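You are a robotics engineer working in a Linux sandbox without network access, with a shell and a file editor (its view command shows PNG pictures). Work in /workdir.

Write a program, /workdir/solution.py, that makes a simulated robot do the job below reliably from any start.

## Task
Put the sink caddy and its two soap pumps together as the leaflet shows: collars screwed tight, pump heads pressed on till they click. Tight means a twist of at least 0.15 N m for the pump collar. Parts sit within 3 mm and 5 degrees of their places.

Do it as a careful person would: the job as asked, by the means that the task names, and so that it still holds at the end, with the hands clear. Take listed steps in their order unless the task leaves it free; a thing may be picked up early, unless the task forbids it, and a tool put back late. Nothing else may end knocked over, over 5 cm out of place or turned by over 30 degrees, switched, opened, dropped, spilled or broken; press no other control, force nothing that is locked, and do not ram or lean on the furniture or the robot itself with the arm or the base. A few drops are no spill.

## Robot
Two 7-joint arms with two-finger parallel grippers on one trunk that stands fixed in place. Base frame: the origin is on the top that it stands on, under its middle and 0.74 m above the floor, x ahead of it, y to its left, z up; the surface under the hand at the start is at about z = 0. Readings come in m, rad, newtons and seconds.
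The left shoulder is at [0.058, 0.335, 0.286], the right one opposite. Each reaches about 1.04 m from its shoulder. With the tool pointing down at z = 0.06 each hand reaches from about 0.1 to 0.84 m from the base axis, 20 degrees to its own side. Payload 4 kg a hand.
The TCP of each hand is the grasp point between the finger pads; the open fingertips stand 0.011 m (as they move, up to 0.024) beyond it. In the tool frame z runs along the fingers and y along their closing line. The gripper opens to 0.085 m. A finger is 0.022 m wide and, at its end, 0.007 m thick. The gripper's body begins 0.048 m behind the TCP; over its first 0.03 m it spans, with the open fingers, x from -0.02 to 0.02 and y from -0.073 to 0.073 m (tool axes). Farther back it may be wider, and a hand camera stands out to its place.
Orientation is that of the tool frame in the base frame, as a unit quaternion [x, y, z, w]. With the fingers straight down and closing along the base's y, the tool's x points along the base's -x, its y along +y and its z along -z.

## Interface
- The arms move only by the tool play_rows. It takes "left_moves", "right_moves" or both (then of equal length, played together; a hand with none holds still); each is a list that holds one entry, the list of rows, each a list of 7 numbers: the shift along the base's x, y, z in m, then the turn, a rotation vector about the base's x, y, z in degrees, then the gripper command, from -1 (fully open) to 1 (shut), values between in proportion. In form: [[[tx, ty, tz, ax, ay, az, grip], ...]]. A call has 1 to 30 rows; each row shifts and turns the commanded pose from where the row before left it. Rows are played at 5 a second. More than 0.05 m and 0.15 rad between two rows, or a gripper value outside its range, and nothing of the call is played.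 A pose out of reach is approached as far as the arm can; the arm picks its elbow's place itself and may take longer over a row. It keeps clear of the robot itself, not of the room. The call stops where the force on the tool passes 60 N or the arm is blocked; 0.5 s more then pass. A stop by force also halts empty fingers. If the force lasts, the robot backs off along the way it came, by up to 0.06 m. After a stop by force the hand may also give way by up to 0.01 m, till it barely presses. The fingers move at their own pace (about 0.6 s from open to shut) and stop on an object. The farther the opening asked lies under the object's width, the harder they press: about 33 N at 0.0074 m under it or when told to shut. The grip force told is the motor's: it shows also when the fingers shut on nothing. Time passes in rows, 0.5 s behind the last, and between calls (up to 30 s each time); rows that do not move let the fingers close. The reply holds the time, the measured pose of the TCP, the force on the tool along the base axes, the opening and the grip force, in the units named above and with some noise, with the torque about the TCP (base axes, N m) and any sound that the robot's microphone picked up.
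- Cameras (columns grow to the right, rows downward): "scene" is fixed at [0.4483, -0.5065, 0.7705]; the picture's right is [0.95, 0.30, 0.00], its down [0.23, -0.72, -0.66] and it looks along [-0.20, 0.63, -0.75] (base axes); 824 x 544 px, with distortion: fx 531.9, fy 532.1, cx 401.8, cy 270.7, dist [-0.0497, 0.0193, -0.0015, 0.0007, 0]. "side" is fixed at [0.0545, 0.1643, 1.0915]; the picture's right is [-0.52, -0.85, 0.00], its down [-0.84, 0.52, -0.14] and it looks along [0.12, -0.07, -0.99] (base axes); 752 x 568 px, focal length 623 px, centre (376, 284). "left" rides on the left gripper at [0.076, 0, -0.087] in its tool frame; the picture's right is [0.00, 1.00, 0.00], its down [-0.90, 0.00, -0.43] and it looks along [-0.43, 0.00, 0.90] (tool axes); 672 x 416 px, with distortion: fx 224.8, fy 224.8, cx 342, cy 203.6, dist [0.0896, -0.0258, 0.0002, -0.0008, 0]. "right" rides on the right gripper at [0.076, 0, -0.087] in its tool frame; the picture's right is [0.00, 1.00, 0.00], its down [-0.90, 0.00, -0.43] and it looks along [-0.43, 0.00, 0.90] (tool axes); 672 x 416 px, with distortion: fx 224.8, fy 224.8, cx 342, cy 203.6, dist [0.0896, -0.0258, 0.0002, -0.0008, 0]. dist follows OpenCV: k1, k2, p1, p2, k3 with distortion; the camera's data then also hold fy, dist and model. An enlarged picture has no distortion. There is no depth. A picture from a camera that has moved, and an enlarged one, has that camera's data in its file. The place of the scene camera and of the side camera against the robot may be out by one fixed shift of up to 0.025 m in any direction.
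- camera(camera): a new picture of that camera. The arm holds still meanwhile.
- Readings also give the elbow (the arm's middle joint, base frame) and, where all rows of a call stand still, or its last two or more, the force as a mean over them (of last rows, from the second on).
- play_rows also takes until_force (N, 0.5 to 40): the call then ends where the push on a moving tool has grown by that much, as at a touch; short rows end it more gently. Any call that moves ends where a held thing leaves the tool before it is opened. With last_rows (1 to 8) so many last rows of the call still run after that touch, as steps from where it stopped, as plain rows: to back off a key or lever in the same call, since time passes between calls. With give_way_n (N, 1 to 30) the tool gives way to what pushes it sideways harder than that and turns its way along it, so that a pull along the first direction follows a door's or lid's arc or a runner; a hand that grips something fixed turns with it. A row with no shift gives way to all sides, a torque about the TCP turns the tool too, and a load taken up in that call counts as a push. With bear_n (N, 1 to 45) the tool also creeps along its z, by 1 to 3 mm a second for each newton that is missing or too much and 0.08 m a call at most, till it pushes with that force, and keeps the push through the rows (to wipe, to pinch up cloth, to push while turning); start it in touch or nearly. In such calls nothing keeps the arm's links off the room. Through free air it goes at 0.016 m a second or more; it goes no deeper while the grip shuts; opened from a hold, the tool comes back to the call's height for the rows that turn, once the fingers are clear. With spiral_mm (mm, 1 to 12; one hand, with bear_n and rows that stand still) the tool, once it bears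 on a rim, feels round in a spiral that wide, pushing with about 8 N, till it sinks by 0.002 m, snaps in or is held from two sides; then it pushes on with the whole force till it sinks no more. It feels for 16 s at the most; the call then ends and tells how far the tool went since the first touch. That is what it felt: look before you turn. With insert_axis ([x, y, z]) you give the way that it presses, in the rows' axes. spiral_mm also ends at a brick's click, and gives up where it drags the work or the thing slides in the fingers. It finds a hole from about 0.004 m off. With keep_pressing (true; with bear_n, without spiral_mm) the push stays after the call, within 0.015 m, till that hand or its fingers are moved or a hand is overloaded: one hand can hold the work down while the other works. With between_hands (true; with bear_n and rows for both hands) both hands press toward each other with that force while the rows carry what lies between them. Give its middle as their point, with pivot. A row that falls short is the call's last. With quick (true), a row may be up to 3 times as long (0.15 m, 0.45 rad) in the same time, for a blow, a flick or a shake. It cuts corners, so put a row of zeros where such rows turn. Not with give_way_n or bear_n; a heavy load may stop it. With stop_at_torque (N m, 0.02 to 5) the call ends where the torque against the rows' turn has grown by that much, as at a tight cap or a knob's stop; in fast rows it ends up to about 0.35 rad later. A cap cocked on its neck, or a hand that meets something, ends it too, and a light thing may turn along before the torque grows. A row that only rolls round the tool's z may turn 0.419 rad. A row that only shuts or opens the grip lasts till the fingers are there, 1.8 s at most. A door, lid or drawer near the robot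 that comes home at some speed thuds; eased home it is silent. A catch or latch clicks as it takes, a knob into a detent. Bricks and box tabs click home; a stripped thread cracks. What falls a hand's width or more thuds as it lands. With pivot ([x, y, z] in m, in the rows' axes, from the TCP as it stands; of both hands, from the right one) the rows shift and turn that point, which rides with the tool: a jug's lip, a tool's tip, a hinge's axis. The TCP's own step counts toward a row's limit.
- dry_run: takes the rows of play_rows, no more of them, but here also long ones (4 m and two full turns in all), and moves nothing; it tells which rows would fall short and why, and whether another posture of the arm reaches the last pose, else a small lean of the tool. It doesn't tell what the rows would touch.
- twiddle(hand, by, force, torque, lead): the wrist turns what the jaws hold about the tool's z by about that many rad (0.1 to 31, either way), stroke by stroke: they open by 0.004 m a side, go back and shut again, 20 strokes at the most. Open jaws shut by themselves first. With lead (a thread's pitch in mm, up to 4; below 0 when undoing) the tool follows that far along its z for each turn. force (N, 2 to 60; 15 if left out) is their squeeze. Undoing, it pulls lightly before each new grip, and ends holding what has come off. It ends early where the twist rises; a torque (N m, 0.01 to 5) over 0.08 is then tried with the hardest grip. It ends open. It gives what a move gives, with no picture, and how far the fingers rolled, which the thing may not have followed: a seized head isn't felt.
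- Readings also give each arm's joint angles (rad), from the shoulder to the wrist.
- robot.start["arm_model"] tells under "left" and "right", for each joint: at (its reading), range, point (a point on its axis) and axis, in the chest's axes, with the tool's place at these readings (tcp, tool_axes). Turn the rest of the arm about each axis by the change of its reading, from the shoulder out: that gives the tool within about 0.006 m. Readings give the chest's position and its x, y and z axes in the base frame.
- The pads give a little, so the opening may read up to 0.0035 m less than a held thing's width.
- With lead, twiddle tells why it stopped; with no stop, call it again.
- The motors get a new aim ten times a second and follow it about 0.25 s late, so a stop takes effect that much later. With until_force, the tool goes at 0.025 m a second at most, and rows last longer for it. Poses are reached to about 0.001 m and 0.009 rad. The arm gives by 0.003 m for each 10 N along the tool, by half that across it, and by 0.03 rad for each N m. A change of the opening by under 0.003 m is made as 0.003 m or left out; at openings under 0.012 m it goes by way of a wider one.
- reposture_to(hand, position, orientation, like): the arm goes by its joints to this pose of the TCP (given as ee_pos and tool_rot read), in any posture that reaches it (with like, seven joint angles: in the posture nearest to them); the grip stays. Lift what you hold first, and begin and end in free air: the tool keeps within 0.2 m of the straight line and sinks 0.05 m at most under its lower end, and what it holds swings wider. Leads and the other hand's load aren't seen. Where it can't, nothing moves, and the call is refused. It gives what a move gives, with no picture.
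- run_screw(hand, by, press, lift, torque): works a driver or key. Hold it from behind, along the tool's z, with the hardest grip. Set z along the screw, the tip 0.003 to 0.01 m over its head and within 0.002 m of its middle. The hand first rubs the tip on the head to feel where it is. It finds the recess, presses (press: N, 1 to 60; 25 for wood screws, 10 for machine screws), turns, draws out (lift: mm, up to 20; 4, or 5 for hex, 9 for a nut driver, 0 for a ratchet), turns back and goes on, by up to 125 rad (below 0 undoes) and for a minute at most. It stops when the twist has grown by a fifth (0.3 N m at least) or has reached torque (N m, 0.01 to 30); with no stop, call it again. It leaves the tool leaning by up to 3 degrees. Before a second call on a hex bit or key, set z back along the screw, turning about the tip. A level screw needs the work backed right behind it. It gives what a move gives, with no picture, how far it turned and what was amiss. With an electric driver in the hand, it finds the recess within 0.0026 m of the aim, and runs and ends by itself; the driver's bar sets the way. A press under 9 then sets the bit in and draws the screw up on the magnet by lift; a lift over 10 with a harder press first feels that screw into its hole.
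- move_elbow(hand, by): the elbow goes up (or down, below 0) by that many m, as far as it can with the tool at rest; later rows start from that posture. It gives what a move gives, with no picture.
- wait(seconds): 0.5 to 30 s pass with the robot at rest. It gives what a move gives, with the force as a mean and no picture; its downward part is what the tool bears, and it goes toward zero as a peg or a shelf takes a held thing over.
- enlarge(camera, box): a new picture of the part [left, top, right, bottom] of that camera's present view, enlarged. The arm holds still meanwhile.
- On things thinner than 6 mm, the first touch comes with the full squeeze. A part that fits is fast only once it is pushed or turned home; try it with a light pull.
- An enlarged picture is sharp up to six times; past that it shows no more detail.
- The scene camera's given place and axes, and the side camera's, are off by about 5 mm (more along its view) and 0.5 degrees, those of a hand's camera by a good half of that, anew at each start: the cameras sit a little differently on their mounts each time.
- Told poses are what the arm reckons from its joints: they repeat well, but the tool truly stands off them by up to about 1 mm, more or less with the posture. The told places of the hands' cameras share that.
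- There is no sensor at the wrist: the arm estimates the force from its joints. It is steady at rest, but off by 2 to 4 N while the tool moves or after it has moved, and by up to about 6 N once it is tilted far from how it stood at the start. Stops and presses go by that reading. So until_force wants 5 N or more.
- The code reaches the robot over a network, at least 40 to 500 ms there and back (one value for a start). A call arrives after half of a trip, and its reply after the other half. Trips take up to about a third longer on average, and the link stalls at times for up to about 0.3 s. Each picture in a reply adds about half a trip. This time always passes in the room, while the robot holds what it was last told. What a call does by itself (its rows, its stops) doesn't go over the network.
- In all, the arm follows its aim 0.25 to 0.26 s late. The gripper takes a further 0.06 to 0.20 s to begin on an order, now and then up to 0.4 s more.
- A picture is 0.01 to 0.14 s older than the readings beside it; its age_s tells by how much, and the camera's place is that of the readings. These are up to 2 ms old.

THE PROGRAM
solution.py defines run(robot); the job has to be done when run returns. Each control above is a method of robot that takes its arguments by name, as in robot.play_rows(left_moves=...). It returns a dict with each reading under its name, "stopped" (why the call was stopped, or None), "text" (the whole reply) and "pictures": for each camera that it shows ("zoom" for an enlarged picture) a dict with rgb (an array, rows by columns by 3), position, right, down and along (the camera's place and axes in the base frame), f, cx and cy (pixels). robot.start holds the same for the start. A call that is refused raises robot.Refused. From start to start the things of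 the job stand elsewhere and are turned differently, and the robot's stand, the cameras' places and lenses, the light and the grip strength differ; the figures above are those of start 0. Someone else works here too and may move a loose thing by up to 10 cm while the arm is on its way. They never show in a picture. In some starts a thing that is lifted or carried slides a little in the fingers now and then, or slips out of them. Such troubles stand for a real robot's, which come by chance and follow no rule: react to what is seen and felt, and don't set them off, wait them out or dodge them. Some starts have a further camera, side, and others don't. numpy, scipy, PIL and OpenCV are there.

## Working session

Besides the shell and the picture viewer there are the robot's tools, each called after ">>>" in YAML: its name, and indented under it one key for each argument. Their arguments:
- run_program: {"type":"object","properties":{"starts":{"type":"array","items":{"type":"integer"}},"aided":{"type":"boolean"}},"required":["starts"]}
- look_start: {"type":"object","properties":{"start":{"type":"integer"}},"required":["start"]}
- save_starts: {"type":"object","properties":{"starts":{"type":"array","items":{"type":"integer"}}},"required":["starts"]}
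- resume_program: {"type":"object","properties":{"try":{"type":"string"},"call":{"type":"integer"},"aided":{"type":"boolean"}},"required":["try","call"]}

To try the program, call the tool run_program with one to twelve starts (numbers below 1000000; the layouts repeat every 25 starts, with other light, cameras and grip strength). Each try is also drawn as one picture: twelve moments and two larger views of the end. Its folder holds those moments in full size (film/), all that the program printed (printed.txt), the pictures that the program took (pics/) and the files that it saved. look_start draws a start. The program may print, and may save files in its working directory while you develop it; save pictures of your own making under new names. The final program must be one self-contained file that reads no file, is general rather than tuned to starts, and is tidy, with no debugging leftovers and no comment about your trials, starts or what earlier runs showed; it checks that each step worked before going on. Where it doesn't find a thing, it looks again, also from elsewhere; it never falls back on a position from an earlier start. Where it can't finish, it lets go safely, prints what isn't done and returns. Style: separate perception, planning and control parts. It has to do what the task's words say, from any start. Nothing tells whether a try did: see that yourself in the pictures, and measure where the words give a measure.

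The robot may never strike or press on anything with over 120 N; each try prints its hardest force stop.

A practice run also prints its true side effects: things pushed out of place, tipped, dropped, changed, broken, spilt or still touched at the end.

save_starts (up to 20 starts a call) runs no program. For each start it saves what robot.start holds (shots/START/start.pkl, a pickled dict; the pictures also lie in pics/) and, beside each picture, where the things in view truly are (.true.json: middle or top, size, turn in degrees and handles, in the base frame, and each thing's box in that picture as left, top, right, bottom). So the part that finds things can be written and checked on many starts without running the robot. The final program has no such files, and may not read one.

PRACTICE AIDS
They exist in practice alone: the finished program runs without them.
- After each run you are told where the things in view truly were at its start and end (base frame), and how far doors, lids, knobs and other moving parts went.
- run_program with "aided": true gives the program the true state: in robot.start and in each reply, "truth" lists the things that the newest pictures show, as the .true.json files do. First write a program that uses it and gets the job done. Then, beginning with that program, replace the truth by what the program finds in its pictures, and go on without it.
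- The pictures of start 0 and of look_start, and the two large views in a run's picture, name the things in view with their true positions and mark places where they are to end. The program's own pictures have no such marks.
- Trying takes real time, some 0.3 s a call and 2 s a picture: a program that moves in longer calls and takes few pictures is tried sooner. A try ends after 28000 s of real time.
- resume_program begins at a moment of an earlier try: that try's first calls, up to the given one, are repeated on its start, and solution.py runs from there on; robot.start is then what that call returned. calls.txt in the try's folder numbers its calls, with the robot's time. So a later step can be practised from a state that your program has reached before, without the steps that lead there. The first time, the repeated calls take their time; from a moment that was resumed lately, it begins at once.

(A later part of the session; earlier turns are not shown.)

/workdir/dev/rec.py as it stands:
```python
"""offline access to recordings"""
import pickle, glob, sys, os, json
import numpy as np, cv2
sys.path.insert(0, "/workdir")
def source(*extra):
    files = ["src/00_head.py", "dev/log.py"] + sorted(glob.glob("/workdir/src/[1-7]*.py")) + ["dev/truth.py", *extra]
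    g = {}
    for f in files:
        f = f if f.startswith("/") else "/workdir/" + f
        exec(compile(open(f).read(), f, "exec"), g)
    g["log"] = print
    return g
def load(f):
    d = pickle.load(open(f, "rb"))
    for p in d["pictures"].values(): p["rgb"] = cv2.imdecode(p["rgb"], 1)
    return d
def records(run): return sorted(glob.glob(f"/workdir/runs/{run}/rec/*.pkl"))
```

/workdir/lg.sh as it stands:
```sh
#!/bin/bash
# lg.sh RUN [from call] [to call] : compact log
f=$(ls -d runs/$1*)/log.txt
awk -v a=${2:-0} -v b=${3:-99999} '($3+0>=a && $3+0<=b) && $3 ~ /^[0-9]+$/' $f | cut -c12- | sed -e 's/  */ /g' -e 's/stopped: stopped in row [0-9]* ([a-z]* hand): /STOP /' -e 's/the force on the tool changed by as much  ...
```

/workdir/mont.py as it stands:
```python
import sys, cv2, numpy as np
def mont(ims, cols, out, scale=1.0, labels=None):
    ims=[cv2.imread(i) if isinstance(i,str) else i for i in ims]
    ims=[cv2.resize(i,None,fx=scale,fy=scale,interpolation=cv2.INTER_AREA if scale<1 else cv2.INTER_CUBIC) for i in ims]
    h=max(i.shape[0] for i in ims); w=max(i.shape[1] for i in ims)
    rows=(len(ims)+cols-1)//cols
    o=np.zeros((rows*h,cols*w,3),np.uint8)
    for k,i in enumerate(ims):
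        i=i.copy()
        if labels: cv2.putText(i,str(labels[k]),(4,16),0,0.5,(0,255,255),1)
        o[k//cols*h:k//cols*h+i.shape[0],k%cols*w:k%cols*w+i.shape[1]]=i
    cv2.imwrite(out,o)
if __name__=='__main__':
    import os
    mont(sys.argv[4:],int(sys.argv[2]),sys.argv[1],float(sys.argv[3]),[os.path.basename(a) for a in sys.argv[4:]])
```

```bash
cd /workdir && cat dev/tr.py; W=170 ./lg.sh 025_start61 255 310
```

```text
"""access to the traces of online runs"""
from rec import *
from mont import mont
G = source(); globals().update({k: v for k, v in G.items() if not k.startswith("__")})
np.set_printoptions(precision=2, suppress=True, linewidth=200)
SHAPES = {s.name: s for s in NAMES.values()}; SHAPES.update({"stand": STAND, "full stand": FULL_STAND})
def rundir(run): return glob.glob(f"/workdir/runs/{run}*")[0]
def pic(run, n):
    d = pickle.load(open(f"{rundir(run)}/rec/p{n:03d}.pkl", "rb")); p = Picture.__new__(Picture)
    p.rgb = cv2.imdecode(d["rgb"], 1); p.size = np.array(p.rgb.shape[1::-1]); p.hidden = cv2.imdecode(d["hidden"], 0) > 0
    p.camera = Pose(*d["camera"]); p.focal, p.centre, p.distortion, p.truth, p.call, p.n = d["focal"], d["centre"], d["distortion"], d["truth"], d["call"], n
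    return p
def mrec(run, n):
    d = pickle.load(open(f"{rundir(run)}/rec/m{n:03d}.pkl", "rb"))
    b = Belief(Pose(*d["belief"][0]), Pose(*d["belief"][1]), [0] * 3, [0] * 3); b.spread = d["belief"][2]
    d.update(belief=b, shape=SHAPES[d["shape"]], pics=[pic(run, k) for k in d["pictures"]], pose=Pose(*d["pose"]), others=[Part(SHAPES[n], Pose(*p)) for n, p in d["others"]])
    return d
def nearest_truth(p, shape, at):
    ts = [t for t in p.truth if NAMES.get(t["name"]) is shape]
    return min(ts, key=lambda t: np.linalg.norm(t["centre"] - at)) if ts else None
def bgr(p): return (255 * (p.rgb[..., ::-1] / 255.) ** 0.8).astype(np.uint8)
def drawn(p, shape, pose, others=(), outline=Outline, im=None, col=None):
    im = bgr(p) if im is None else im; lines = outline(shape, pose, p, others)
    for q, c in zip(lines.in_picture(pose, p)[0], lines.crisp):
        cv2.circle(im, tuple(np.rint(q * 16).astype(int)), 18, col or ((0, 255, 0) if c else (255, 0, 255)), -1, cv2.LINE_AA, 4)
    return im
def show(run, ms, out="/workdir/tmp/m1.png", cols=3, scale=0.75):
    ims, labels = [], []
    for n in ms:
        d = mrec(run, n); p = d["pics"][-1]
        ims.append(drawn(p, d["shape"], d["pose"], d["others"], PadOutline if d["by"] == "calibrate" else Outline)); labels.append("m%d %s %.2f" % (n, d["shape"].name, d["support"]))
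    mont(ims, cols, out, scale, labels)
if __name__ == "__main__":
    if sys.argv[2] == "p": mont([bgr(pic(sys.argv[1], int(k))) for k in sys.argv[3:]], 3 if len(sys.argv) > 7 else 2, "/workdir/tmp/m1.png", 0.75 if len(sys.argv) > 7 else 1, sys.argv[3:])
    else: show(sys.argv[1], list(map(int, sys.argv[2:])), cols=3 if len(sys.argv) > 6 else 2, scale=0.75 if len(sys.argv) > 6 else 1)
def unpack(d):
    p = Picture.__new__(Picture); p.rgb = cv2.imdecode(d["rgb"], 1); p.size = np.array(p.rgb.shape[1::-1]); p.hidden = cv2.imdecode(d["hidden"], 0) > 0
    p.camera = Pose(*d["camera"]); p.focal, p.centre, p.distortion, p.name = d["focal"], d["centre"], d["distortion"], d["cam"]; return p
TABLES = {0: (0, .73, -.55), 1: (0, .685, -1.01), 2: (0, .735, -1.05), 3: (-44, .545, -.45), 4: (0, .733, -.45), 5: (-44, .538, -.34), 6: (0, .683, -1.1), 7: (0, .69, -.89), 8: (0, .735, -.84), 9: (0, .68, -.79), 10: (0, .738, -1.16), 11: (0, .683, -.39)}
 255 321 dock put spring left [ 0.3421 -0.0709 0.1138] tilt 0 cost 0.5
 257 335 route left 3 off 0.04
 261 338 m105 measure barrel sup ['0.92'] change 0.2 -1.1 0.0 -0.2 -1.3 0.0 err -0.1 -1.2 -0.5 yaw 0.0 tilt 0.3/0
 264 341 m106 measure barrel sup ['0.92', '0.38'] change -0.1 -0.0 0.1 -0.0 0.1 0.0 err -0.0 -1.2 -0.4 yaw 0.0 tilt 0.4/0
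 264 341 m107 measure barrel sup ['0.76'] change -0.3 -0.6 -0.4 -0.4 0.7 0.0 err 0.4 -0.8 -0.9 yaw 0.0 tilt 1.1/0
 271 351 confirm spring for the amber bottle [0. 0. 0.] yaw 0.0
 271 351 STEP spring for the green bottle
 272 353 dock get spring left [ 0.3092 0.5139 -0.0001] tilt -0 cost 1.0
 274 369 route left 3 off 0.08
 276 370 m108 measure spring sup ['0.02'] change 0.3 -1.4 0.0 -0.0 -0.0 -0.0 err -33.3 586.2 -82.1 yaw 0.0 tilt 0.0/0
 276 370 PRINT Setback: the spring is not where it was.
 279 372 scan p086 left [0.3086 0.5146 0.1734]
 280 372 m109 bear_out spring sup ['0.41'] change -1.0 -2.1 -0.2 0.0 -1.2 8.1 err -5.8 771.2 -89.2 yaw 0.0 tilt 88.8/0
 281 372 m110 bear_out spring sup ['0.44'] change -0.7 -2.5 -0.3 0.0 -0.1 11.7 err -5.6 834.7 -89.2 yaw 0.0 tilt 89.9/0
 282 372 m111 bear_out spring sup ['0.27'] change -1.7 -2.8 -0.3 0.0 -0.3 17.7 err -5.5 897.7 -89.2 yaw 0.0 tilt 89.7/0
 283 372 m112 bear_out spring sup ['0.26'] change 2.7 -3.6 0.2 -0.0 0.0 -0.0 err -5.1 757.0 -81.8 yaw 0.0 tilt 0.0/0
 285 376 scan p091 left [0.3509 0.5736 0.3398]
 287 378 m113 bear_out spring sup ['0.34'] change 0.5 -2.8 0.0 -0.0 1.0 14.2 err -7.2 829.1 -88.9 yaw 0.0 tilt 91.0/0
 288 378 m114 bear_out spring sup ['0.35'] change -0.1 -3.9 -0.0 0.0 0.2 -15.7 err -6.4 891.8 -89.0 yaw 0.0 tilt 90.2/0
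 289 378 m115 bear_out spring sup ['0.31'] change -1.7 -5.1 -0.1 0.0 0.5 -23.6 err -8.0 762.6 -89.1 yaw 0.0 tilt 90.5/0
 290 378 m116 bear_out spring sup ['0.25'] change -2.0 6.3 0.1 0.0 0.0 -0.0 err -12.3 770.1 -81.9 yaw 0.0 tilt 0.0/0
 292 382 scan p096 left [0.3517 0.5741 0.3395]
 294 384 m117 bear_out spring sup ['0.33'] change 1.4 0.0 -0.1 0.0 -1.7 24.0 err -8.1 767.0 -89.0 yaw 0.0 tilt 88.3/0
 295 384 m118 bear_out spring sup ['0.20'] change 5.6 1.5 0.0 0.0 -0.0 -0.0 err 0.2 768.4 -82.0 yaw 0.0 tilt 0.0/0
 296 384 m119 bear_out spring sup ['0.31'] change -2.8 1.6 -0.1 0.0 0.1 -4.4 err -8.3 824.6 -89.0 yaw 0.0 tilt 90.1/0
 297 384 m120 bear_out spring sup ['0.20'] change 2.0 0.2 0.0 -0.0 -0.5 -4.8 err 140.5 247.2 -88.9 yaw 0.0 tilt 89.5/0
 299 386 scan p101 left [0.417 0.4598 0.3397]
 301 388 m121 bear_out spring sup ['0.43'] change -6.6 1.2 0.1 -0.0 2.0 29.7 err 141.6 247.7 -88.8 yaw 0.0 tilt 91.9/0
 302 388 m122 bear_out spring sup ['0.39'] change -1.4 2.7 0.0 0.0 1.5 -1.0 err 142.0 345.3 -88.9 yaw 0.0 tilt 91.4/0
 303 388 m123 bear_out spring sup ['0.32'] change -0.5 0.9 0.0 0.0 -0.0 9.8 err 149.1 659.1 -88.9 yaw 0.0 tilt 90.0/0
 304 388 m124 bear_out spring sup ['0.33'] change 3.3 -6.8 0.0 0.0 0.7 -6.6 err 147.8 605.2 -88.9 yaw 0.0 tilt 90.7/0
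 306 396 scan p106 left [0.2061 0.2083 0.34 ]
 308 398 m125 bear_out spring sup ['0.61'] change -1.4 -3.1 -0.1 -0.0 2.1 3.4 err 134.1 254.9 -89.0 yaw 0.0 tilt 92.1/0
 308 398 carved 14 (array([0.9998, 0.0175, 0. ]), np.float64(0.6940328819205459))
 308 398 STEP spring for the green bottle
 308 398 PRINT Setback: no hand can get at the spring for the green bottle.
 308 398 FAILED spring for the green bottle
 308 398 STEP plunger for the amber bottle
 309 405 dock get plunger left [ 0.1537 -0.0245 0.0133] tilt -0 cost 0.5
```

```bash
cd /workdir && W=170 ./lg.sh 025_start61 0 256 | grep -iE "spring|STEP|scan" | head -70
```

```text
 3 0 scan p002 left [0.4683 0.5025 0.3366]
 22 0 m020 bear_out spring sup ['0.62'] change -1.2 -0.8 -0.1 -0.0 -0.0 0.0 err 0.2 -0.1 -0.1 yaw 0.0 tilt 0.0/0
 23 0 m021 bear_out spring sup ['0.21'] change -0.3 -0.2 0.0 0.0 -0.0 -0.0 err 25.2 236.4 0.0 yaw 0.0 tilt 0.0/0
 24 0 m022 bear_out spring sup ['0.22'] change 3.5 5.2 0.0 0.0 0.0 0.0 err 33.0 181.8 0.0 yaw 0.0 tilt 0.0/0
 25 0 m023 bear_out spring sup ['0.19'] change -2.1 -3.5 -0.2 0.0 -0.0 0.0 err 27.3 297.2 -0.2 yaw 0.0 tilt 0.0/0
 28 0 scan p027 right [0.3763 0.015 0.3494]
 40 0 m063 bear_out spring sup ['0.60'] change 4.0 12.9 0.5 0.0 -0.0 0.0 err 2.7 -1.1 0.5 yaw 0.0 tilt 0.0/0
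 43 28 scan p040 left [-0.0348 0.4948 0.3396]
 49 33 scan p044 left [0.1263 0.7047 0.3402]
 53 45 scan p046 right [ 0.2503 -0.0006 0.3393]
 55 48 scan p047 right [ 0.3502 -0.0861 0.3412]
 57 52 scan p048 right [0.1569 0.2215 0.3394]
 59 55 scan p049 left [0.2501 0.6592 0.3394]
 82 89 STEP amber bottle
 108 124 lower (0.034, -0.01) {'step': 0.003} left 0.5
 114 130 STEP green bottle
 140 160 lower (0.034, -0.01) {'step': 0.003} left 21.8
 142 179 lower (None, -0.01) {'step': 0.003} left -0.0
 148 185 STEP barrel for the amber bottle
 171 214 scan p067 right [0.2607 0.0476 0.2578]
 172 214 STEP barrel for the amber bottle
 200 251 lower (0.1, -0.01) {'step': 0.003} left -1.4
 206 258 STEP barrel for the green bottle
 234 294 lower (0.1, -0.01) {'step': 0.003} left -1.3
 240 300 STEP spring for the amber bottle
 241 303 dock get spring left [0.3117 0.5129 0.0005] tilt -0 cost 1.8
 245 309 m103 measure spring sup ['0.71'] change 1.4 -1.9 -0.4 -0.0 0.0 0.0 err 0.6 -0.0 0.1 yaw 0.0 tilt 0.1/0
 248 312 m104 measure spring sup ['0.71', '0.79'] change 0.0 -0.1 0.5 0.0 0.0 -0.0 err 0.5 -0.0 0.6 yaw 0.0 tilt 0.1/0
 253 318 grip spring 0.0115
 255 321 dock put spring left [ 0.3421 -0.0709 0.1138] tilt 0 cost 0.5
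```

```bash
cd /workdir && cat src/20_shapes.py
```

```text
# ======================================================================================
# Shapes of the parts and of the robot
# ======================================================================================

BALL = unit(np.array([step for step in itertools.product((-1, 0, 1), repeat=3) if any(step)], float))
FOOT, SIDE, TOP = (0, 0, -1), (1, 0, 0), (0, 0, 1)


def outside(*excess):
    """Signed distance to a convex solid, from the distances past each of its bounds."""
    return np.sqrt(sum(np.maximum(e, 0) ** 2 for e in excess)) + np.minimum(functools.reduce(np.maximum, excess), 0)


def stations(length, spacing):
    """Evenly spread shares of a line of this length."""
    count = max(2, round(length / spacing))
    return (np.arange(count) + 0.5) / count


class Drum:
    """A round section about the z axis, whose radius goes from `radius` at its foot to `top`."""

    def __init__(self, low, high, radius, top=None):
        self.low, self.high, self.radius, self.top = low, high, radius, top or radius
        self.taper = (self.radius - self.top) / (high - low)

    def distance(self, p):
        radius = self.radius - self.taper * np.clip(p[..., 2] - self.low, 0, self.high - self.low)
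        return outside((np.hypot(p[..., 0], p[..., 1]) - radius) / math.hypot(1, self.taper),
                       np.abs(p[..., 2] - (self.low + self.high) / 2) - (self.high - self.low) / 2)

    def ring(self, angles, share):
        radius = self.radius + share * (self.top - self.radius)
        return np.stack(np.broadcast_arrays(radius * np.cos(angles), radius * np.sin(angles),
                                            self.low + share * (self.high - self.low)), -1)

    def corners(self, count=8):
        shares = np.linspace(0, 1, 2 + int((self.high - self.low) / 0.025))
        return self.ring(np.arange(count)[:, None] * 2 * math.pi / count, shares).reshape(-1, 3)

    def hull(self):
        return self.corners(24)

    def lines(self, eye, spacing, hollow=False):
        """Points, directions and crispness along the lines that the solid can show to an eye."""
        for share, radius in ((0, self.radius), (1, self.top)):
            angles = 2 * math.pi * stations(2 * math.pi * radius, min(spacing, radius / 2))
            mouth = hollow and share == (2 * eye[2] > self.low + self.high)
            yield self.ring(angles, share), np.c_[-np.sin(angles), np.cos(angles), 0 * angles], 1 + mouth
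        grazing = (self.radius - self.taper * (eye[2] - self.low)) / max(math.hypot(*eye[:2]), 1e-9)
        if abs(grazing) < 0.98 and not hollow:
            for side in (-1, 1):
                angle = math.atan2(eye[1], eye[0]) + side * math.acos(grazing)
                yield (self.ring(angle, stations(self.high - self.low, spacing)),
                       unit(self.ring(angle, 1) - self.ring(angle, 0)), 1)


class Block:
    """A box between two opposite corners, with its edges rounded by `rounding`."""

    def __init__(self, low, high, rounding=0.0):
        self.low, self.high, self.rounding = np.array(low, float), np.array(high, float), rounding
        self.middle, self.half = (self.low + self.high) / 2, (self.high - self.low) / 2 - rounding

    def distance(self, p):
        return outside(*(np.abs(p[..., k] - self.middle[k]) - self.half[k] for k in range(3))) - self.rounding

    def hull(self):
        return (self.middle + self.half * np.sign(BALL[np.all(BALL != 0, 1), None]) + self.rounding * BALL).reshape(-1, 3)

    def corners(self):
        steps = [np.linspace(a, b, 2 + int((b - a) / 0.03)) for a, b in zip(self.low, self.high)]
        grid = np.stack(np.meshgrid(*steps), -1).reshape(-1, 3)
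        return grid[((grid == self.low) | (grid == self.high)).sum(1) >= 2]

    def lines(self, eye, spacing, hollow=False):
        for axis, along in enumerate(np.eye(3)):
            for signs in ((1, 1), (1, -1), (-1, 1), (-1, -1)):
                corner = np.insert(np.array(signs, float), axis, 0)
                core = self.middle + corner * self.half
                toward = (eye - core) * np.abs(corner)
                normal = unit(np.cross(along, toward))
                normal = normal * np.sign(normal @ corner) + toward * self.rounding / (toward @ toward)
                grazed = np.all(normal * corner >= 0)
                shares = 2 * stations(2 * self.half[axis], spacing) - 1
                points = core + self.rounding * unit(normal if grazed else corner) + np.outer(shares, along * self.half)
                yield points, along, 1 + (hollow and corner[2] > 0) if grazed or not self.rounding else 0


class Placed:
    """A solid moved to a pose."""

    def __init__(self, solid, pose):
        self.solid, self.pose = solid, pose

    def distance(self, p):
        return self.solid.distance((p - self.pose.p) @ self.pose.R)

    def hull(self):
        return self.pose.apply(self.solid.hull())

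    def corners(self):
        return self.pose.apply(self.solid.corners())

    def lines(self, eye, spacing, hollow=False):
        for points, along, crispness in self.solid.lines(self.pose.inverse().apply(eye), spacing, hollow):
            yield self.pose.apply(points), along @ self.pose.R.T, crispness


def turned(*profile):
    """The drums of a turned form, from (height, radius) pairs in millimetres."""
    return [Drum(a[0] / 1000, b[0] / 1000, a[1] / 1000, b[1] / 1000) for a, b in zip(profile, profile[1:]) if b[0] > a[0]]


class Shape:
    """A kind of part, standing on the origin of its own frame.

    `pieces` gives its solids by colour and `hollows` what is cut out of them. `repeats` is how often it
    looks the same in one turn about z (0: it is round). The fingers take it across `width`, reaching
    down to one of the heights in `holds`. It can lie on the table with one of `undersides` pointing down.
    """

    def __init__(self, name, pieces, hollows=(), repeats=0, width=None, holds=(), undersides=(FOOT,)):
        self.name, self.hollows, self.repeats, self.width, self.holds = name, hollows, repeats, width, holds
        self.undersides = undersides
        self.solids = [solid for solids in pieces.values() for solid in solids]
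        self.colours = [colour for colour, solids in pieces.items() for _ in solids]
        self.hulls = [solid.hull() for solid in self.solids]
        self.corners = np.unique(np.concatenate([solid.corners() for solid in self.solids]).round(5), axis=0)
        self.height = self.corners[:, 2].max()
        self.middle = UP * self.height / 2
        self.extent = np.linalg.norm(self.corners - self.middle, axis=1).max() + 0.002

    def distance(self, p):
        return functools.reduce(np.minimum, (solid.distance(p) for solid in self.solids))

    def contains(self, p, depth=0.0002):
        inside = self.distance(p) < -depth
        for hollow in self.hollows:
            inside[inside] = hollow.distance(p[inside] - UP * depth) > depth
        return inside

    def turns(self, count=36):
        """The turns about z that leave the part looking the same."""
        return np.arange(self.repeats or count) * 2 * math.pi / (self.repeats or count)

    def rests(self):
        """The poses in which it rests on the table with its middle over the origin."""
        turns = [Rotation.align_vectors([-UP], [down])[0].as_matrix() for down in self.undersides]
        return [Pose([*-(R @ self.middle)[:2], -(np.concatenate(self.hulls) @ R[2]).min()], R) for R in turns]

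    def flesh(self):
        """For each colour, a few points spread through the pieces of that colour that no other colour covers."""
        points = np.random.default_rng(0).uniform(self.corners.min(0), self.corners.max(0), (20000, 3))
        within = {colour: np.min([s.distance(points) for s, c in zip(self.solids, self.colours) if c == colour], 0)
                  for colour in self.colours}
        covered = np.sum([distance < 0.006 for distance in within.values()], 0) > 1
        flesh = {colour: points[(distance < -0.0015) & ~covered][:12] for colour, distance in within.items()}
        return {colour: points for colour, points in flesh.items() if len(points)}


class Group(Shape):
    """Several shapes that stand together, each at its pose."""

    def __init__(self, members, repeats):
        self.members, pieces = members, {}
        for shape, pose in members:
            for colour, solid in zip(shape.colours, shape.solids):
                pieces.setdefault(colour, []).append(Placed(solid, pose))
        hollows = [Placed(hollow, pose) for shape, pose in members for hollow in shape.hollows]
        super().__init__(members[0][0].name, pieces, hollows, repeats=repeats)

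    def contains(self, p, depth=0.0002):
        return np.any([shape.contains((p - pose.p) @ pose.R, depth) for shape, pose in self.members], 0)


def bottle(colour):
    body = Block((-0.0261, -0.0261, 0), (0.0261, 0.0261, 0.086), 0.0045)
    return Shape(colour + " bottle", {colour: [body, *turned((86, 12), (92, 12), (93, 13.1), (103, 13.1), (104, 12))]},
                 turned((70, 9.7), (104, 9.7)), repeats=4, width=0.052, holds=(0.060, 0.048), undersides=(FOOT, SIDE))


POCKET = 0.076
CADDY = Shape("caddy", {"grey": [Block((-0.116, -0.04, 0), (0.116, 0.04, 0.036), 0.004)]},
              [Block((x - 0.027, -0.027, 0.008), (x + 0.027, 0.027, 0.036)) for x in (-POCKET, POCKET)]
              + turned((8, 27), (36, 27)), repeats=2, width=0.08, holds=(0.008,))
AMBER_BOTTLE = bottle("amber")
GREEN_BOTTLE = bottle("green")
BARREL = Shape("barrel", {"white": turned((0, 2.55), (55, 2.55), (62, 8.7), (94.5, 8.7), (94.5, 12.5), (96.6, 12.5),
                                          (96.6, 8.65), (107.3, 8.65))},
               turned((64, 6.6), (107.3, 6.6)), width=0.0175, holds=(0.099,), undersides=((1, 0, -0.105),))
SPRING = Shape("spring", {"steel": turned((0, 5.8), (25.5, 5.8))}, turned((0, 5), (25.5, 5)),
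               width=0.012, holds=(0.014,), undersides=(FOOT, SIDE))
PLUNGER = Shape("plunger", {"white": turned((0, 6.2), (11.8, 6.2)), "black": turned((11.8, 4), (53.4, 4), (54.3, 3.1))},
                width=0.008, holds=(0.030, 0.039), undersides=(FOOT, (1, 0, 0.05)))
COLLAR = Shape("collar", {"black": turned((0, 16.6), (16, 16.6), (16, 16.2), (26.3, 16.2), (30, 14))},
               turned((0, 14), (28, 14), (28, 4.65), (30, 4.65)), width=0.033, holds=(0.008,), undersides=(FOOT, SIDE, TOP))
HEAD = Shape("head", {"black": [*turned((0, 11), (11.5, 11), (15.6, 13), (22, 13), (23.7, 11.55)),
                                Block((0.008, -0.0039, 0.0154), (0.04, 0.0039, 0.0222), 0.0012)]},
             turned((0, 5.6), (1.5, 4.2), (11, 4.2)), repeats=1, width=0.026, holds=(0.004,),
             undersides=(FOOT, TOP, (0.23, 0.97, -0.13), (0.23, -0.97, -0.13)))
CUP = Shape("cup", {"mirror": turned((0, 26), (47.6, 26))}, turned((2, 24.2), (47.6, 24.2)),
            width=0.052, holds=(0.035, 0.02), undersides=(FOOT, SIDE, TOP))
BRUSH = Shape("brush", {"wood": turned((0, 21.4), (28, 18.6), (28, 21), (37.2, 21), (43.8, 10.8), (56.2, 10.8),
                                       (63.3, 16.5), (72.5, 16.5), (80, 12))},
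              width=0.0325, holds=(0.058,), undersides=(FOOT, (1, 0, 0.05)))
STAND = Shape("stand", {"wood": [Block((-0.09, -0.03, 0), (0.09, 0.03, 0.01)), Block((0, -0.022, 0), (0.088, 0.022, 0.076)),
                                 Block((-0.084, -0.022, 0), (-0.004, 0.022, 0.024))]}, repeats=1)
STAND_SEATS = [(BARREL, Pose((0.022, 0, 0.018))), (BARREL, Pose((0.0665, 0, 0.018))),
               (PLUNGER, Pose((-0.0245, 0, 0.014))), (PLUNGER, Pose((-0.0645, 0, 0.014)))]
FULL_STAND = Group([(STAND, Pose()), *STAND_SEATS], repeats=1)

WIDEST_OPENING = 0.085
FINGERTIP_BALLS = 10
PAD_EDGES = np.array([
    [(11, 49.0, -25.5), (11, 49.0, 4.5)], [(11, 44.0, -25.5), (11, 44.0, 4.5)], [(11, 42.5, -25.5), (11, 42.5, 4.5)],
    [(-11, 42.5, -23.0), (-11, 42.5, 4.5)], [(-5, 42.5, 11.0), (5, 42.5, 11.0)], [(10, 42.5, -26.5), (-2, 42.5, -26.5)],
    [(11, 44.2, -26.5), (11, 48.6, -26.5)], [(11, 43.0, 7.45), (11, 48.0, 7.45)]]) / 1000


def fingertip(opening):
    """How far the fingertips stand beyond the TCP at this opening."""
    return 0.0244 - 0.057 * (1 - math.sqrt(1 - ((opening / 2 - 0.006) / 0.057) ** 2))


@functools.lru_cache(maxsize=32)
def hand_balls(opening):
    """Balls (x, y, z, radius, least gap) in the tool frame that cover the hand, the fingertips first."""
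    tip, y = fingertip(opening), opening / 2
    elbow = (0.060 + 0.08 * opening, -0.063 - 0.34 * opening)
    ends, balls = [], [(0, 0, -0.069, 0.02, 0.003), (0, 0, -0.115, 0.04, 0.006), (0.08, 0, -0.099, 0.024, 0.006),
                       (0.05, 0, -0.11, 0.02, 0.006), (-0.046, 0, -0.105, 0.024, 0.004)]
    balls += [(0, 0, z, 0.045, 0.008) for z in (-0.15, -0.19, -0.23, -0.27)]
    for side in (-1, 1):
        ends += [(x, side * (y + 0.0035), tip - 0.0035, 0.0035, 0.0007) for x in (-0.0075, 0, 0.0075)]
        balls += [(0, side * 0.025, -0.08, 0.02, 0.003), (0.06, side * 0.025, -0.153, 0.026, 0.006)]
        for x in (-1, 1):
            ends += [(x * 0.005, side * (y + 0.007), tip - 0.013, 0.007, 0.001)]
            balls += [(x * 0.005, side * (y + 0.007), tip - back, 0.007, 0.001) for back in (0.023, 0.033)]
            balls += [(x * 0.01, side * (y + 0.02), tip - 0.046, 0.012, 0.002),
                      (x * 0.008, side * (y / 2 + 0.01), -0.045, 0.012, 0.002),
                      (x * 0.008, side * (y + 0.02 + elbow[0]) / 2, (tip - 0.046 + elbow[1]) / 2, 0.012, 0.002),
                      (x * 0.008, side * (elbow[0] - 0.003), elbow[1], 0.012, 0.002)]
    return np.array(ends + balls)


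def rod_distance(p, a, b):
    """Distance to the line from a to b."""
    a, along = np.asarray(a, float), np.subtract(b, a)
    share = np.clip((p - a) @ along / (along @ along), 0, 1)
    return np.linalg.norm(p - a - share[..., None] * along, axis=-1)


TRUNK = Shape("trunk", {"grey": [Drum(0, 0.085, 0.05), Block((-0.115, -0.03, 0.08), (0.07, 0.03, 0.13))]})
MAST = ((0, 0, 0.1), (-0.215, 0, 1.0), 0.018)
LINK_RADIUS = 0.047
```

```bash
cd /workdir/dev && python3 tr.py 025_start61 63 125 109 121
```

```text
(no output)
```

View /workdir/tmp/m1.png

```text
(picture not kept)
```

```bash
cd /workdir && cat src/45_matching.py
```

```text
# ======================================================================================
# Perception: matching shapes to pictures
# ======================================================================================

SIGHT_STEPS = np.cumsum(np.geomspace(0.0005, 0.004, 64))


class Outline:
    """The lines of a shape that a camera sees when the shape stands at `pose`, in the shape's own frame.

    `crisp` marks the lines that show in any light: the borders of each colour and the rims of hollows.
    `inward` is the side of each border on which its colour lies, and 0 for the other lines.
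    """

    def __init__(self, shape, pose, picture, others=()):
        eye = pose.inverse().apply(picture.camera.p)
        density = picture.pixels_per_metre(pose.apply(shape.middle))
        spacing, names = max(shape.extent / 16, 4 / density), sorted(set(shape.colours))
        lines = [(*line, names.index(colour)) for solid, colour in zip(shape.solids, shape.colours)
                 for line in solid.lines(eye, spacing)]
        lines += [(*line, -1) for hollow in shape.hollows for line in hollow.lines(eye, spacing, hollow=True)]
        table = np.concatenate([np.c_[p, np.broadcast_to([*rest], (len(p), 2)), np.broadcast_to(along, p.shape)]
                                for p, along, *rest in lines])
        table = table[np.unique(table[:, :3].round(5), axis=0, return_index=True)[1]]
        pixels = picture.project(pose.apply(table[:, :3]))
        in_view = picture.inside(pixels, 3) & ~picture.lookup(picture.hidden, pixels)
        table = table[(table[:, 3] > 0) & in_view]
        rays = table[:, None, :3] + unit(eye - table[:, :3])[:, None] * SIGHT_STEPS[:, None]
        blocked = shape.contains(rays).any(1)
        facing = max(1, np.sum(~blocked))
        for other in others:
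            blocked[~blocked] = other.shape.contains((other.pose.inverse() @ pose).apply(rays[~blocked]), 0.001).any(1)
        self.share_in_view = in_view.mean() * np.sum(~blocked) / facing
        self.points, (crispness, colour), self.tangents = table[~blocked, :3], table[~blocked, 3:5].T, table[~blocked, 5:]
        pixels, normals = self.in_picture(pose, picture)
        reach, self.inward = normals * (1.5 + 0.0012 * density), np.zeros(len(pixels))
        for index, name in enumerate(names):
            region = picture.covered_by([pose.apply(h) for h, c in zip(shape.hulls, shape.colours) if c == name])
            sides = picture.lookup(region, pixels + reach).astype(int) - picture.lookup(region, pixels - reach)
            self.inward[colour == index] = sides[colour == index]
        self.crisp = (self.inward != 0) | (crispness > 1)

    def in_picture(self, pose, picture):
        """Each point's pixel and the normal of its line there."""
        pixels = picture.project(pose.apply(self.points))
        along = unit(picture.project(pose.apply(self.points + 1e-4 * self.tangents)) - pixels)
        return pixels, along[:, ::-1] * [1, -1]


class PadOutline(Outline):
    """The edges of the two finger pads of the open hand, in the tool frame."""

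    def __init__(self, shape, pose, picture, others=()):
        ends = np.concatenate([PAD_EDGES, PAD_EDGES * [1, -1, 1]])
        table = np.array([[*(a + share * (b - a)), *unit(b - a)]
                          for a, b in ends for share in stations(np.linalg.norm(b - a), 0.0012)])
        table = table[picture.inside(picture.project(pose.apply(table[:, :3])), 3)]
        self.points, self.tangents = table[:, :3], table[:, 3:]
        self.crisp, self.inward = np.ones(len(table), bool), np.zeros(len(table))


def clarity_of(across, along, brightness):
    """How much a change of colour across a line, against that along it, looks like an edge, from 0 to 1."""
    contrast = (across / (1.2 + 0.012 * brightness)) ** 2
    return contrast / (1 + contrast) * across ** 2 / (across ** 2 + 4 * along ** 2 + 1e-6)


@functools.lru_cache(maxsize=3)
def edge_maps(picture, tolerance):
    """For eight directions, how clear an edge lies within so many pixels of each pixel."""
    dx, dy = (cv2.Sobel(picture.smooth, -1, k, 1 - k, scale=1 / 8) for k in (1, 0))
    xx, xy, yy = (cv2.blur((a * b).sum(-1), (2, 2), anchor=(0, 0)) for a, b in ((dx, dx), (dx, dy), (dy, dy)))
    brightness, maps = picture.smooth.mean(-1), []
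    for angle in np.arange(8) * math.pi / 8:
        across = np.maximum(xx * math.cos(angle) ** 2 + xy * math.sin(2 * angle) + yy * math.sin(angle) ** 2, 0)
        clarity = clarity_of(np.sqrt(across), np.sqrt(np.maximum(xx + yy - across, 0)), 2 * brightness) * ~picture.hidden
        maps.append(cv2.GaussianBlur(cv2.dilate(clarity, disc(max(1, tolerance - 1))), (0, 0), tolerance / 2))
    return np.array(maps)


def edge_scores(picture, lines, pose, R, p, tolerance):
    """How well the outline, taken at `pose`, meets edges when it is put at each of the poses (R, p)."""
    normals = lines.in_picture(pose, picture)[1][lines.crisp]
    bins = np.rint(np.arctan2(normals[:, 1], normals[:, 0]) * 8 / math.pi).astype(int) % 8
    maps = edge_maps(picture, int(np.clip(tolerance * picture.pixels_per_metre(pose.p), 1, 12) + 0.5))
    scores = np.zeros(len(p))
    for rows in np.array_split(np.arange(len(p)), 1 + len(p) // 1500):
        pixels = picture.project(lines.points[lines.crisp] @ R[rows].transpose(0, 2, 1) + p[rows, None])
        x, y = np.moveaxis(np.clip(pixels + 0.5, 0, picture.size - 1).astype(int), -1, 0)
        scores[rows] = np.sum(maps[bins, y, x] * picture.inside(pixels), 1) / (len(bins) + 3)
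    return scores


def nearest_edges(picture, pixels, normals, window):
    """How far along each normal the likeliest edge lies, and how clear it is, from 0 to 1."""
    step = max(0.7, window / 10)
    offsets = np.arange(-math.ceil(window / step) - 2, math.ceil(window / step) + 3) * step
    grid = pixels[:, None, None] + normals[:, None, None] * offsets[:, None] \
        + (normals[:, ::-1] * [1, -1])[:, None, None] * np.linspace(-3, 3, 4)[:, None, None]
    strips = cv2.remap(picture.smooth, grid.reshape(len(pixels), -1, 2).astype(np.float32), None, cv2.INTER_LINEAR,
                       borderMode=cv2.BORDER_REPLICATE).reshape(len(pixels), 4, -1, 3)
    profile = strips.mean(1)
    across = np.linalg.norm(profile[:, 2:] - profile[:, :-2], axis=-1) / (2 * step)
    along = np.linalg.norm(strips[:, 2:].mean(1) - strips[:, :2].mean(1), axis=-1)[:, 1:-1] / 4
    clarity = clarity_of(across, along, profile[:, 1:-1].mean(-1))
    peaks = (across[:, 1:-1] >= across[:, :-2]) & (across[:, 1:-1] > across[:, 2:])
    merit = peaks * (clarity * across ** 0.25)[:, 1:-1] * np.exp(-(offsets[2:-2] / window) ** 2)
    rows, best = np.arange(len(pixels)), merit.argmax(1) + 1
    before, at, after = (across[rows, best + k] for k in (-1, 0, 1))
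    between = np.clip((before - after) / np.minimum(2 * (before + after - 2 * at), -1e-6), -0.5, 0.5)
    return offsets[best + 1] + between * step, clarity[rows, best] * (merit.max(1) > 0)


def roughness(picture, corners, fine, coarse):
    """How much the brightness ripples, between two sizes, within the outline of some corners; None if it is hidden."""
    density, light = picture.pixels_per_metre(corners.mean(0)), np.log(picture.smooth.mean(-1) + 10)
    inside = grown(picture.covered_by([corners]), -1 - int(0.0012 * density))
    ripples = np.abs(np.subtract(*(cv2.GaussianBlur(light, (0, 0), size * density) for size in (fine, coarse))))
    shown = inside & ~picture.hidden
    return ripples[shown].mean() if shown.sum() > 0.7 * inside.sum() else None


def shows_coils(picture, pose):
    """Whether what has the outline of a spring is one."""
    return (roughness(picture, pose.apply(SPRING.hulls[0]), 0.0003, 0.0015) or 0) > 0.048


def is_upended(picture, pose):
    """Whether a standing cup is the other way up than this pose has it: its bottom is smoother than its inside."""
    top = upright(pose.apply(CUP.middle) + CUP.middle).apply(Drum(0, 0.001, 0.0215).hull())
    ripple = roughness(picture, top, 0.0004, 0.0012)
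    return ripple is not None and pose.R[2, 2] * np.sign(ripple - 0.004) < -0.9


class Belief:
    """Where a part is expected, and how far it may be off: `shift` along and `spin` about the axes of `frame`."""

    def __init__(self, pose, frame, shift, spin):
        self.pose, self.frame, self.spread = pose, frame, np.r_[shift, np.radians(spin)] + 1e-6

    @classmethod
    def resting(cls, shape, pose, slack, lean=0.2, height=0.001):
        """For a part that stands or lies, and whose outline may be off by `slack`."""
        axis = pose.R[:, 2]
        frame = upright(pose.apply(shape.middle), math.atan2(axis[1], axis[0]))
        swing = math.degrees(1.5 * slack / np.linalg.norm((shape.corners - shape.middle) @ pose.R[:2].T, axis=1).max())
        if abs(axis[2]) > 0.9:
            return cls(pose, frame, [slack, slack, height], [lean, lean, swing * bool(shape.repeats)])
        return cls(pose, frame, [slack, slack, height], [4 * (shape is HEAD), 1.5, swing])

    def moved(self, change):
        """The pose after a change (shift, rotation vector) within the frame."""
        return self.frame @ Pose(change[:3], Rotation.from_rotvec(change[3:]).as_matrix()) @ self.frame.inverse() @ self.pose

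    def spread_of_poses(self, shift_step, spin_step):
        """Changes at even steps over all that is likely, with the poses (R, p) that they give."""
        steps = np.repeat([shift_step, spin_step], 3)
        counts = np.floor(2.5 * self.spread / steps + 0.3)
        changes = np.stack(np.meshgrid(*(np.arange(-n, n + 1) for n in counts)), -1).reshape(-1, 6) * steps
        changes = changes[np.sum((changes / self.spread) ** 2, 1) < 9]
        turns, local = Rotation.from_rotvec(changes[:, 3:]).as_matrix(), self.frame.inverse() @ self.pose
        return changes, self.frame.R @ turns @ local.R, self.frame.apply(turns @ local.p + changes[:, :3])


class Match:
    """A shape fitted to the edges in some pictures; `support` is the share of its crisp lines that show."""

    def __init__(self, shape, belief, pictures, others=(), window=0.002, change=np.zeros(6), outline=Outline):
        self.shape, self.change, self.support, self.swell = shape, np.array(change, float), 0.0, 0.0
        self.pose, self.supports = belief.moved(self.change), {}
        for stage, share in enumerate((1, 0.7, 0.5, 0.35, 0.25, 0.2)):
            if stage % 3 == 0:
                self.views = [(picture, outline(shape, self.pose, picture, others)) for picture in pictures]
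                self.views = [(picture, lines) for picture, lines in self.views if len(lines.points) > 8]
            if not self.views:
                return
            self.improve(belief, window * share)
        shown = {picture: self.agreement(picture, lines) for picture, lines in self.views}
        self.supports = {picture: lines.sum() / (len(lines) + 3) for picture, lines in shown.items()}
        self.support = sum(lines.sum() for lines in shown.values()) / (sum(map(len, shown.values())) + 3)

    def improve(self, belief, window):
        """One robust least-squares step; a seventh unknown lets all borders swell or shrink alike."""
        nudged = [belief.moved(self.change + 1e-5 * axis) for axis in np.eye(6)]
        slopes, misses, weights, scales = [], [], [], []
        for picture, lines in self.views:
            pixels, normals = lines.in_picture(self.pose, picture)
            density = picture.pixels_per_metre(self.pose.apply(lines.points.mean(0)))
            reach, swelling = max(2.0, window * density), -lines.inward * density
            miss, clarity = nearest_edges(picture, pixels + normals * swelling[:, None] * self.swell, normals, reach)
            moves = np.stack([picture.project(pose.apply(lines.points)) - pixels for pose in nudged], 1)
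            slopes.append(np.c_[np.sum(moves * normals[:, None], -1) / 1e-5, swelling])
            misses.append(miss)
            weights.append(clarity * np.where(lines.crisp, 1, 0.3) * 25 / len(miss) / (0.3 + reach / 10) ** 2)
            scales.append(np.full(len(miss), reach / 3))
        slopes, misses, weights, scales = map(np.concatenate, (slopes, misses, weights, scales))
        prior, state, step = np.diag(np.r_[belief.spread, 0.0001] ** -2.0), np.r_[self.change, self.swell], np.zeros(7)
        for _ in range(5):
            weighted = slopes.T * (weights / (1 + ((misses - slopes @ step) / scales) ** 2) ** 2)
            step = np.linalg.solve(weighted @ slopes + prior, weighted @ misses - prior @ state)
        self.change, self.swell = (state + step)[:6], np.clip((state + step)[6], -0.0003, 0.0003)
        self.pose = belief.moved(self.change)

    def agreement(self, picture, lines):
        """How well each crisp point of the outline lies on an edge."""
        pixels, normals = lines.in_picture(self.pose, picture)
        density = picture.pixels_per_metre(self.pose.apply(lines.points.mean(0)))
        tolerance, swelling = 0.8 + 0.0002 * density, -lines.inward * density * self.swell
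        miss, clarity = nearest_edges(picture, pixels + normals * swelling[:, None], normals, 2 * tolerance)
        return (clarity * np.exp(-(miss / tolerance) ** 4))[lines.crisp]


def best_match(shape, belief, pictures, others=(), tolerance=0.001, outline=Outline, tries=4):
    """The best fit of the shape among the poses that the belief allows."""
    changes, R, p = belief.spread_of_poses(1.2 * tolerance, 1.5 * tolerance / shape.extent)
    scores = -0.01 * np.sum((changes / belief.spread) ** 2, 1)
    for picture in pictures:
        lines = outline(shape, belief.pose, picture, others)
        scores += edge_scores(picture, lines, belief.pose, R, p, tolerance) / len(pictures)
    matches = []
    for _ in range(tries):
        best = scores.argmax()
        if matches and scores[best] < 0.75 * top:
            break
        top = top if matches else scores[best]
        matches.append(Match(shape, belief, pictures, others, 1.5 * tolerance, changes[best], outline))
        apart = np.linalg.norm((changes - changes[best]) * np.repeat([1, shape.extent], 3), axis=1)
        scores[apart < 3 * tolerance] = -1
    return max(matches, key=lambda match: match.support - 0.01 * np.sum((match.change / belief.spread) ** 2))
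```

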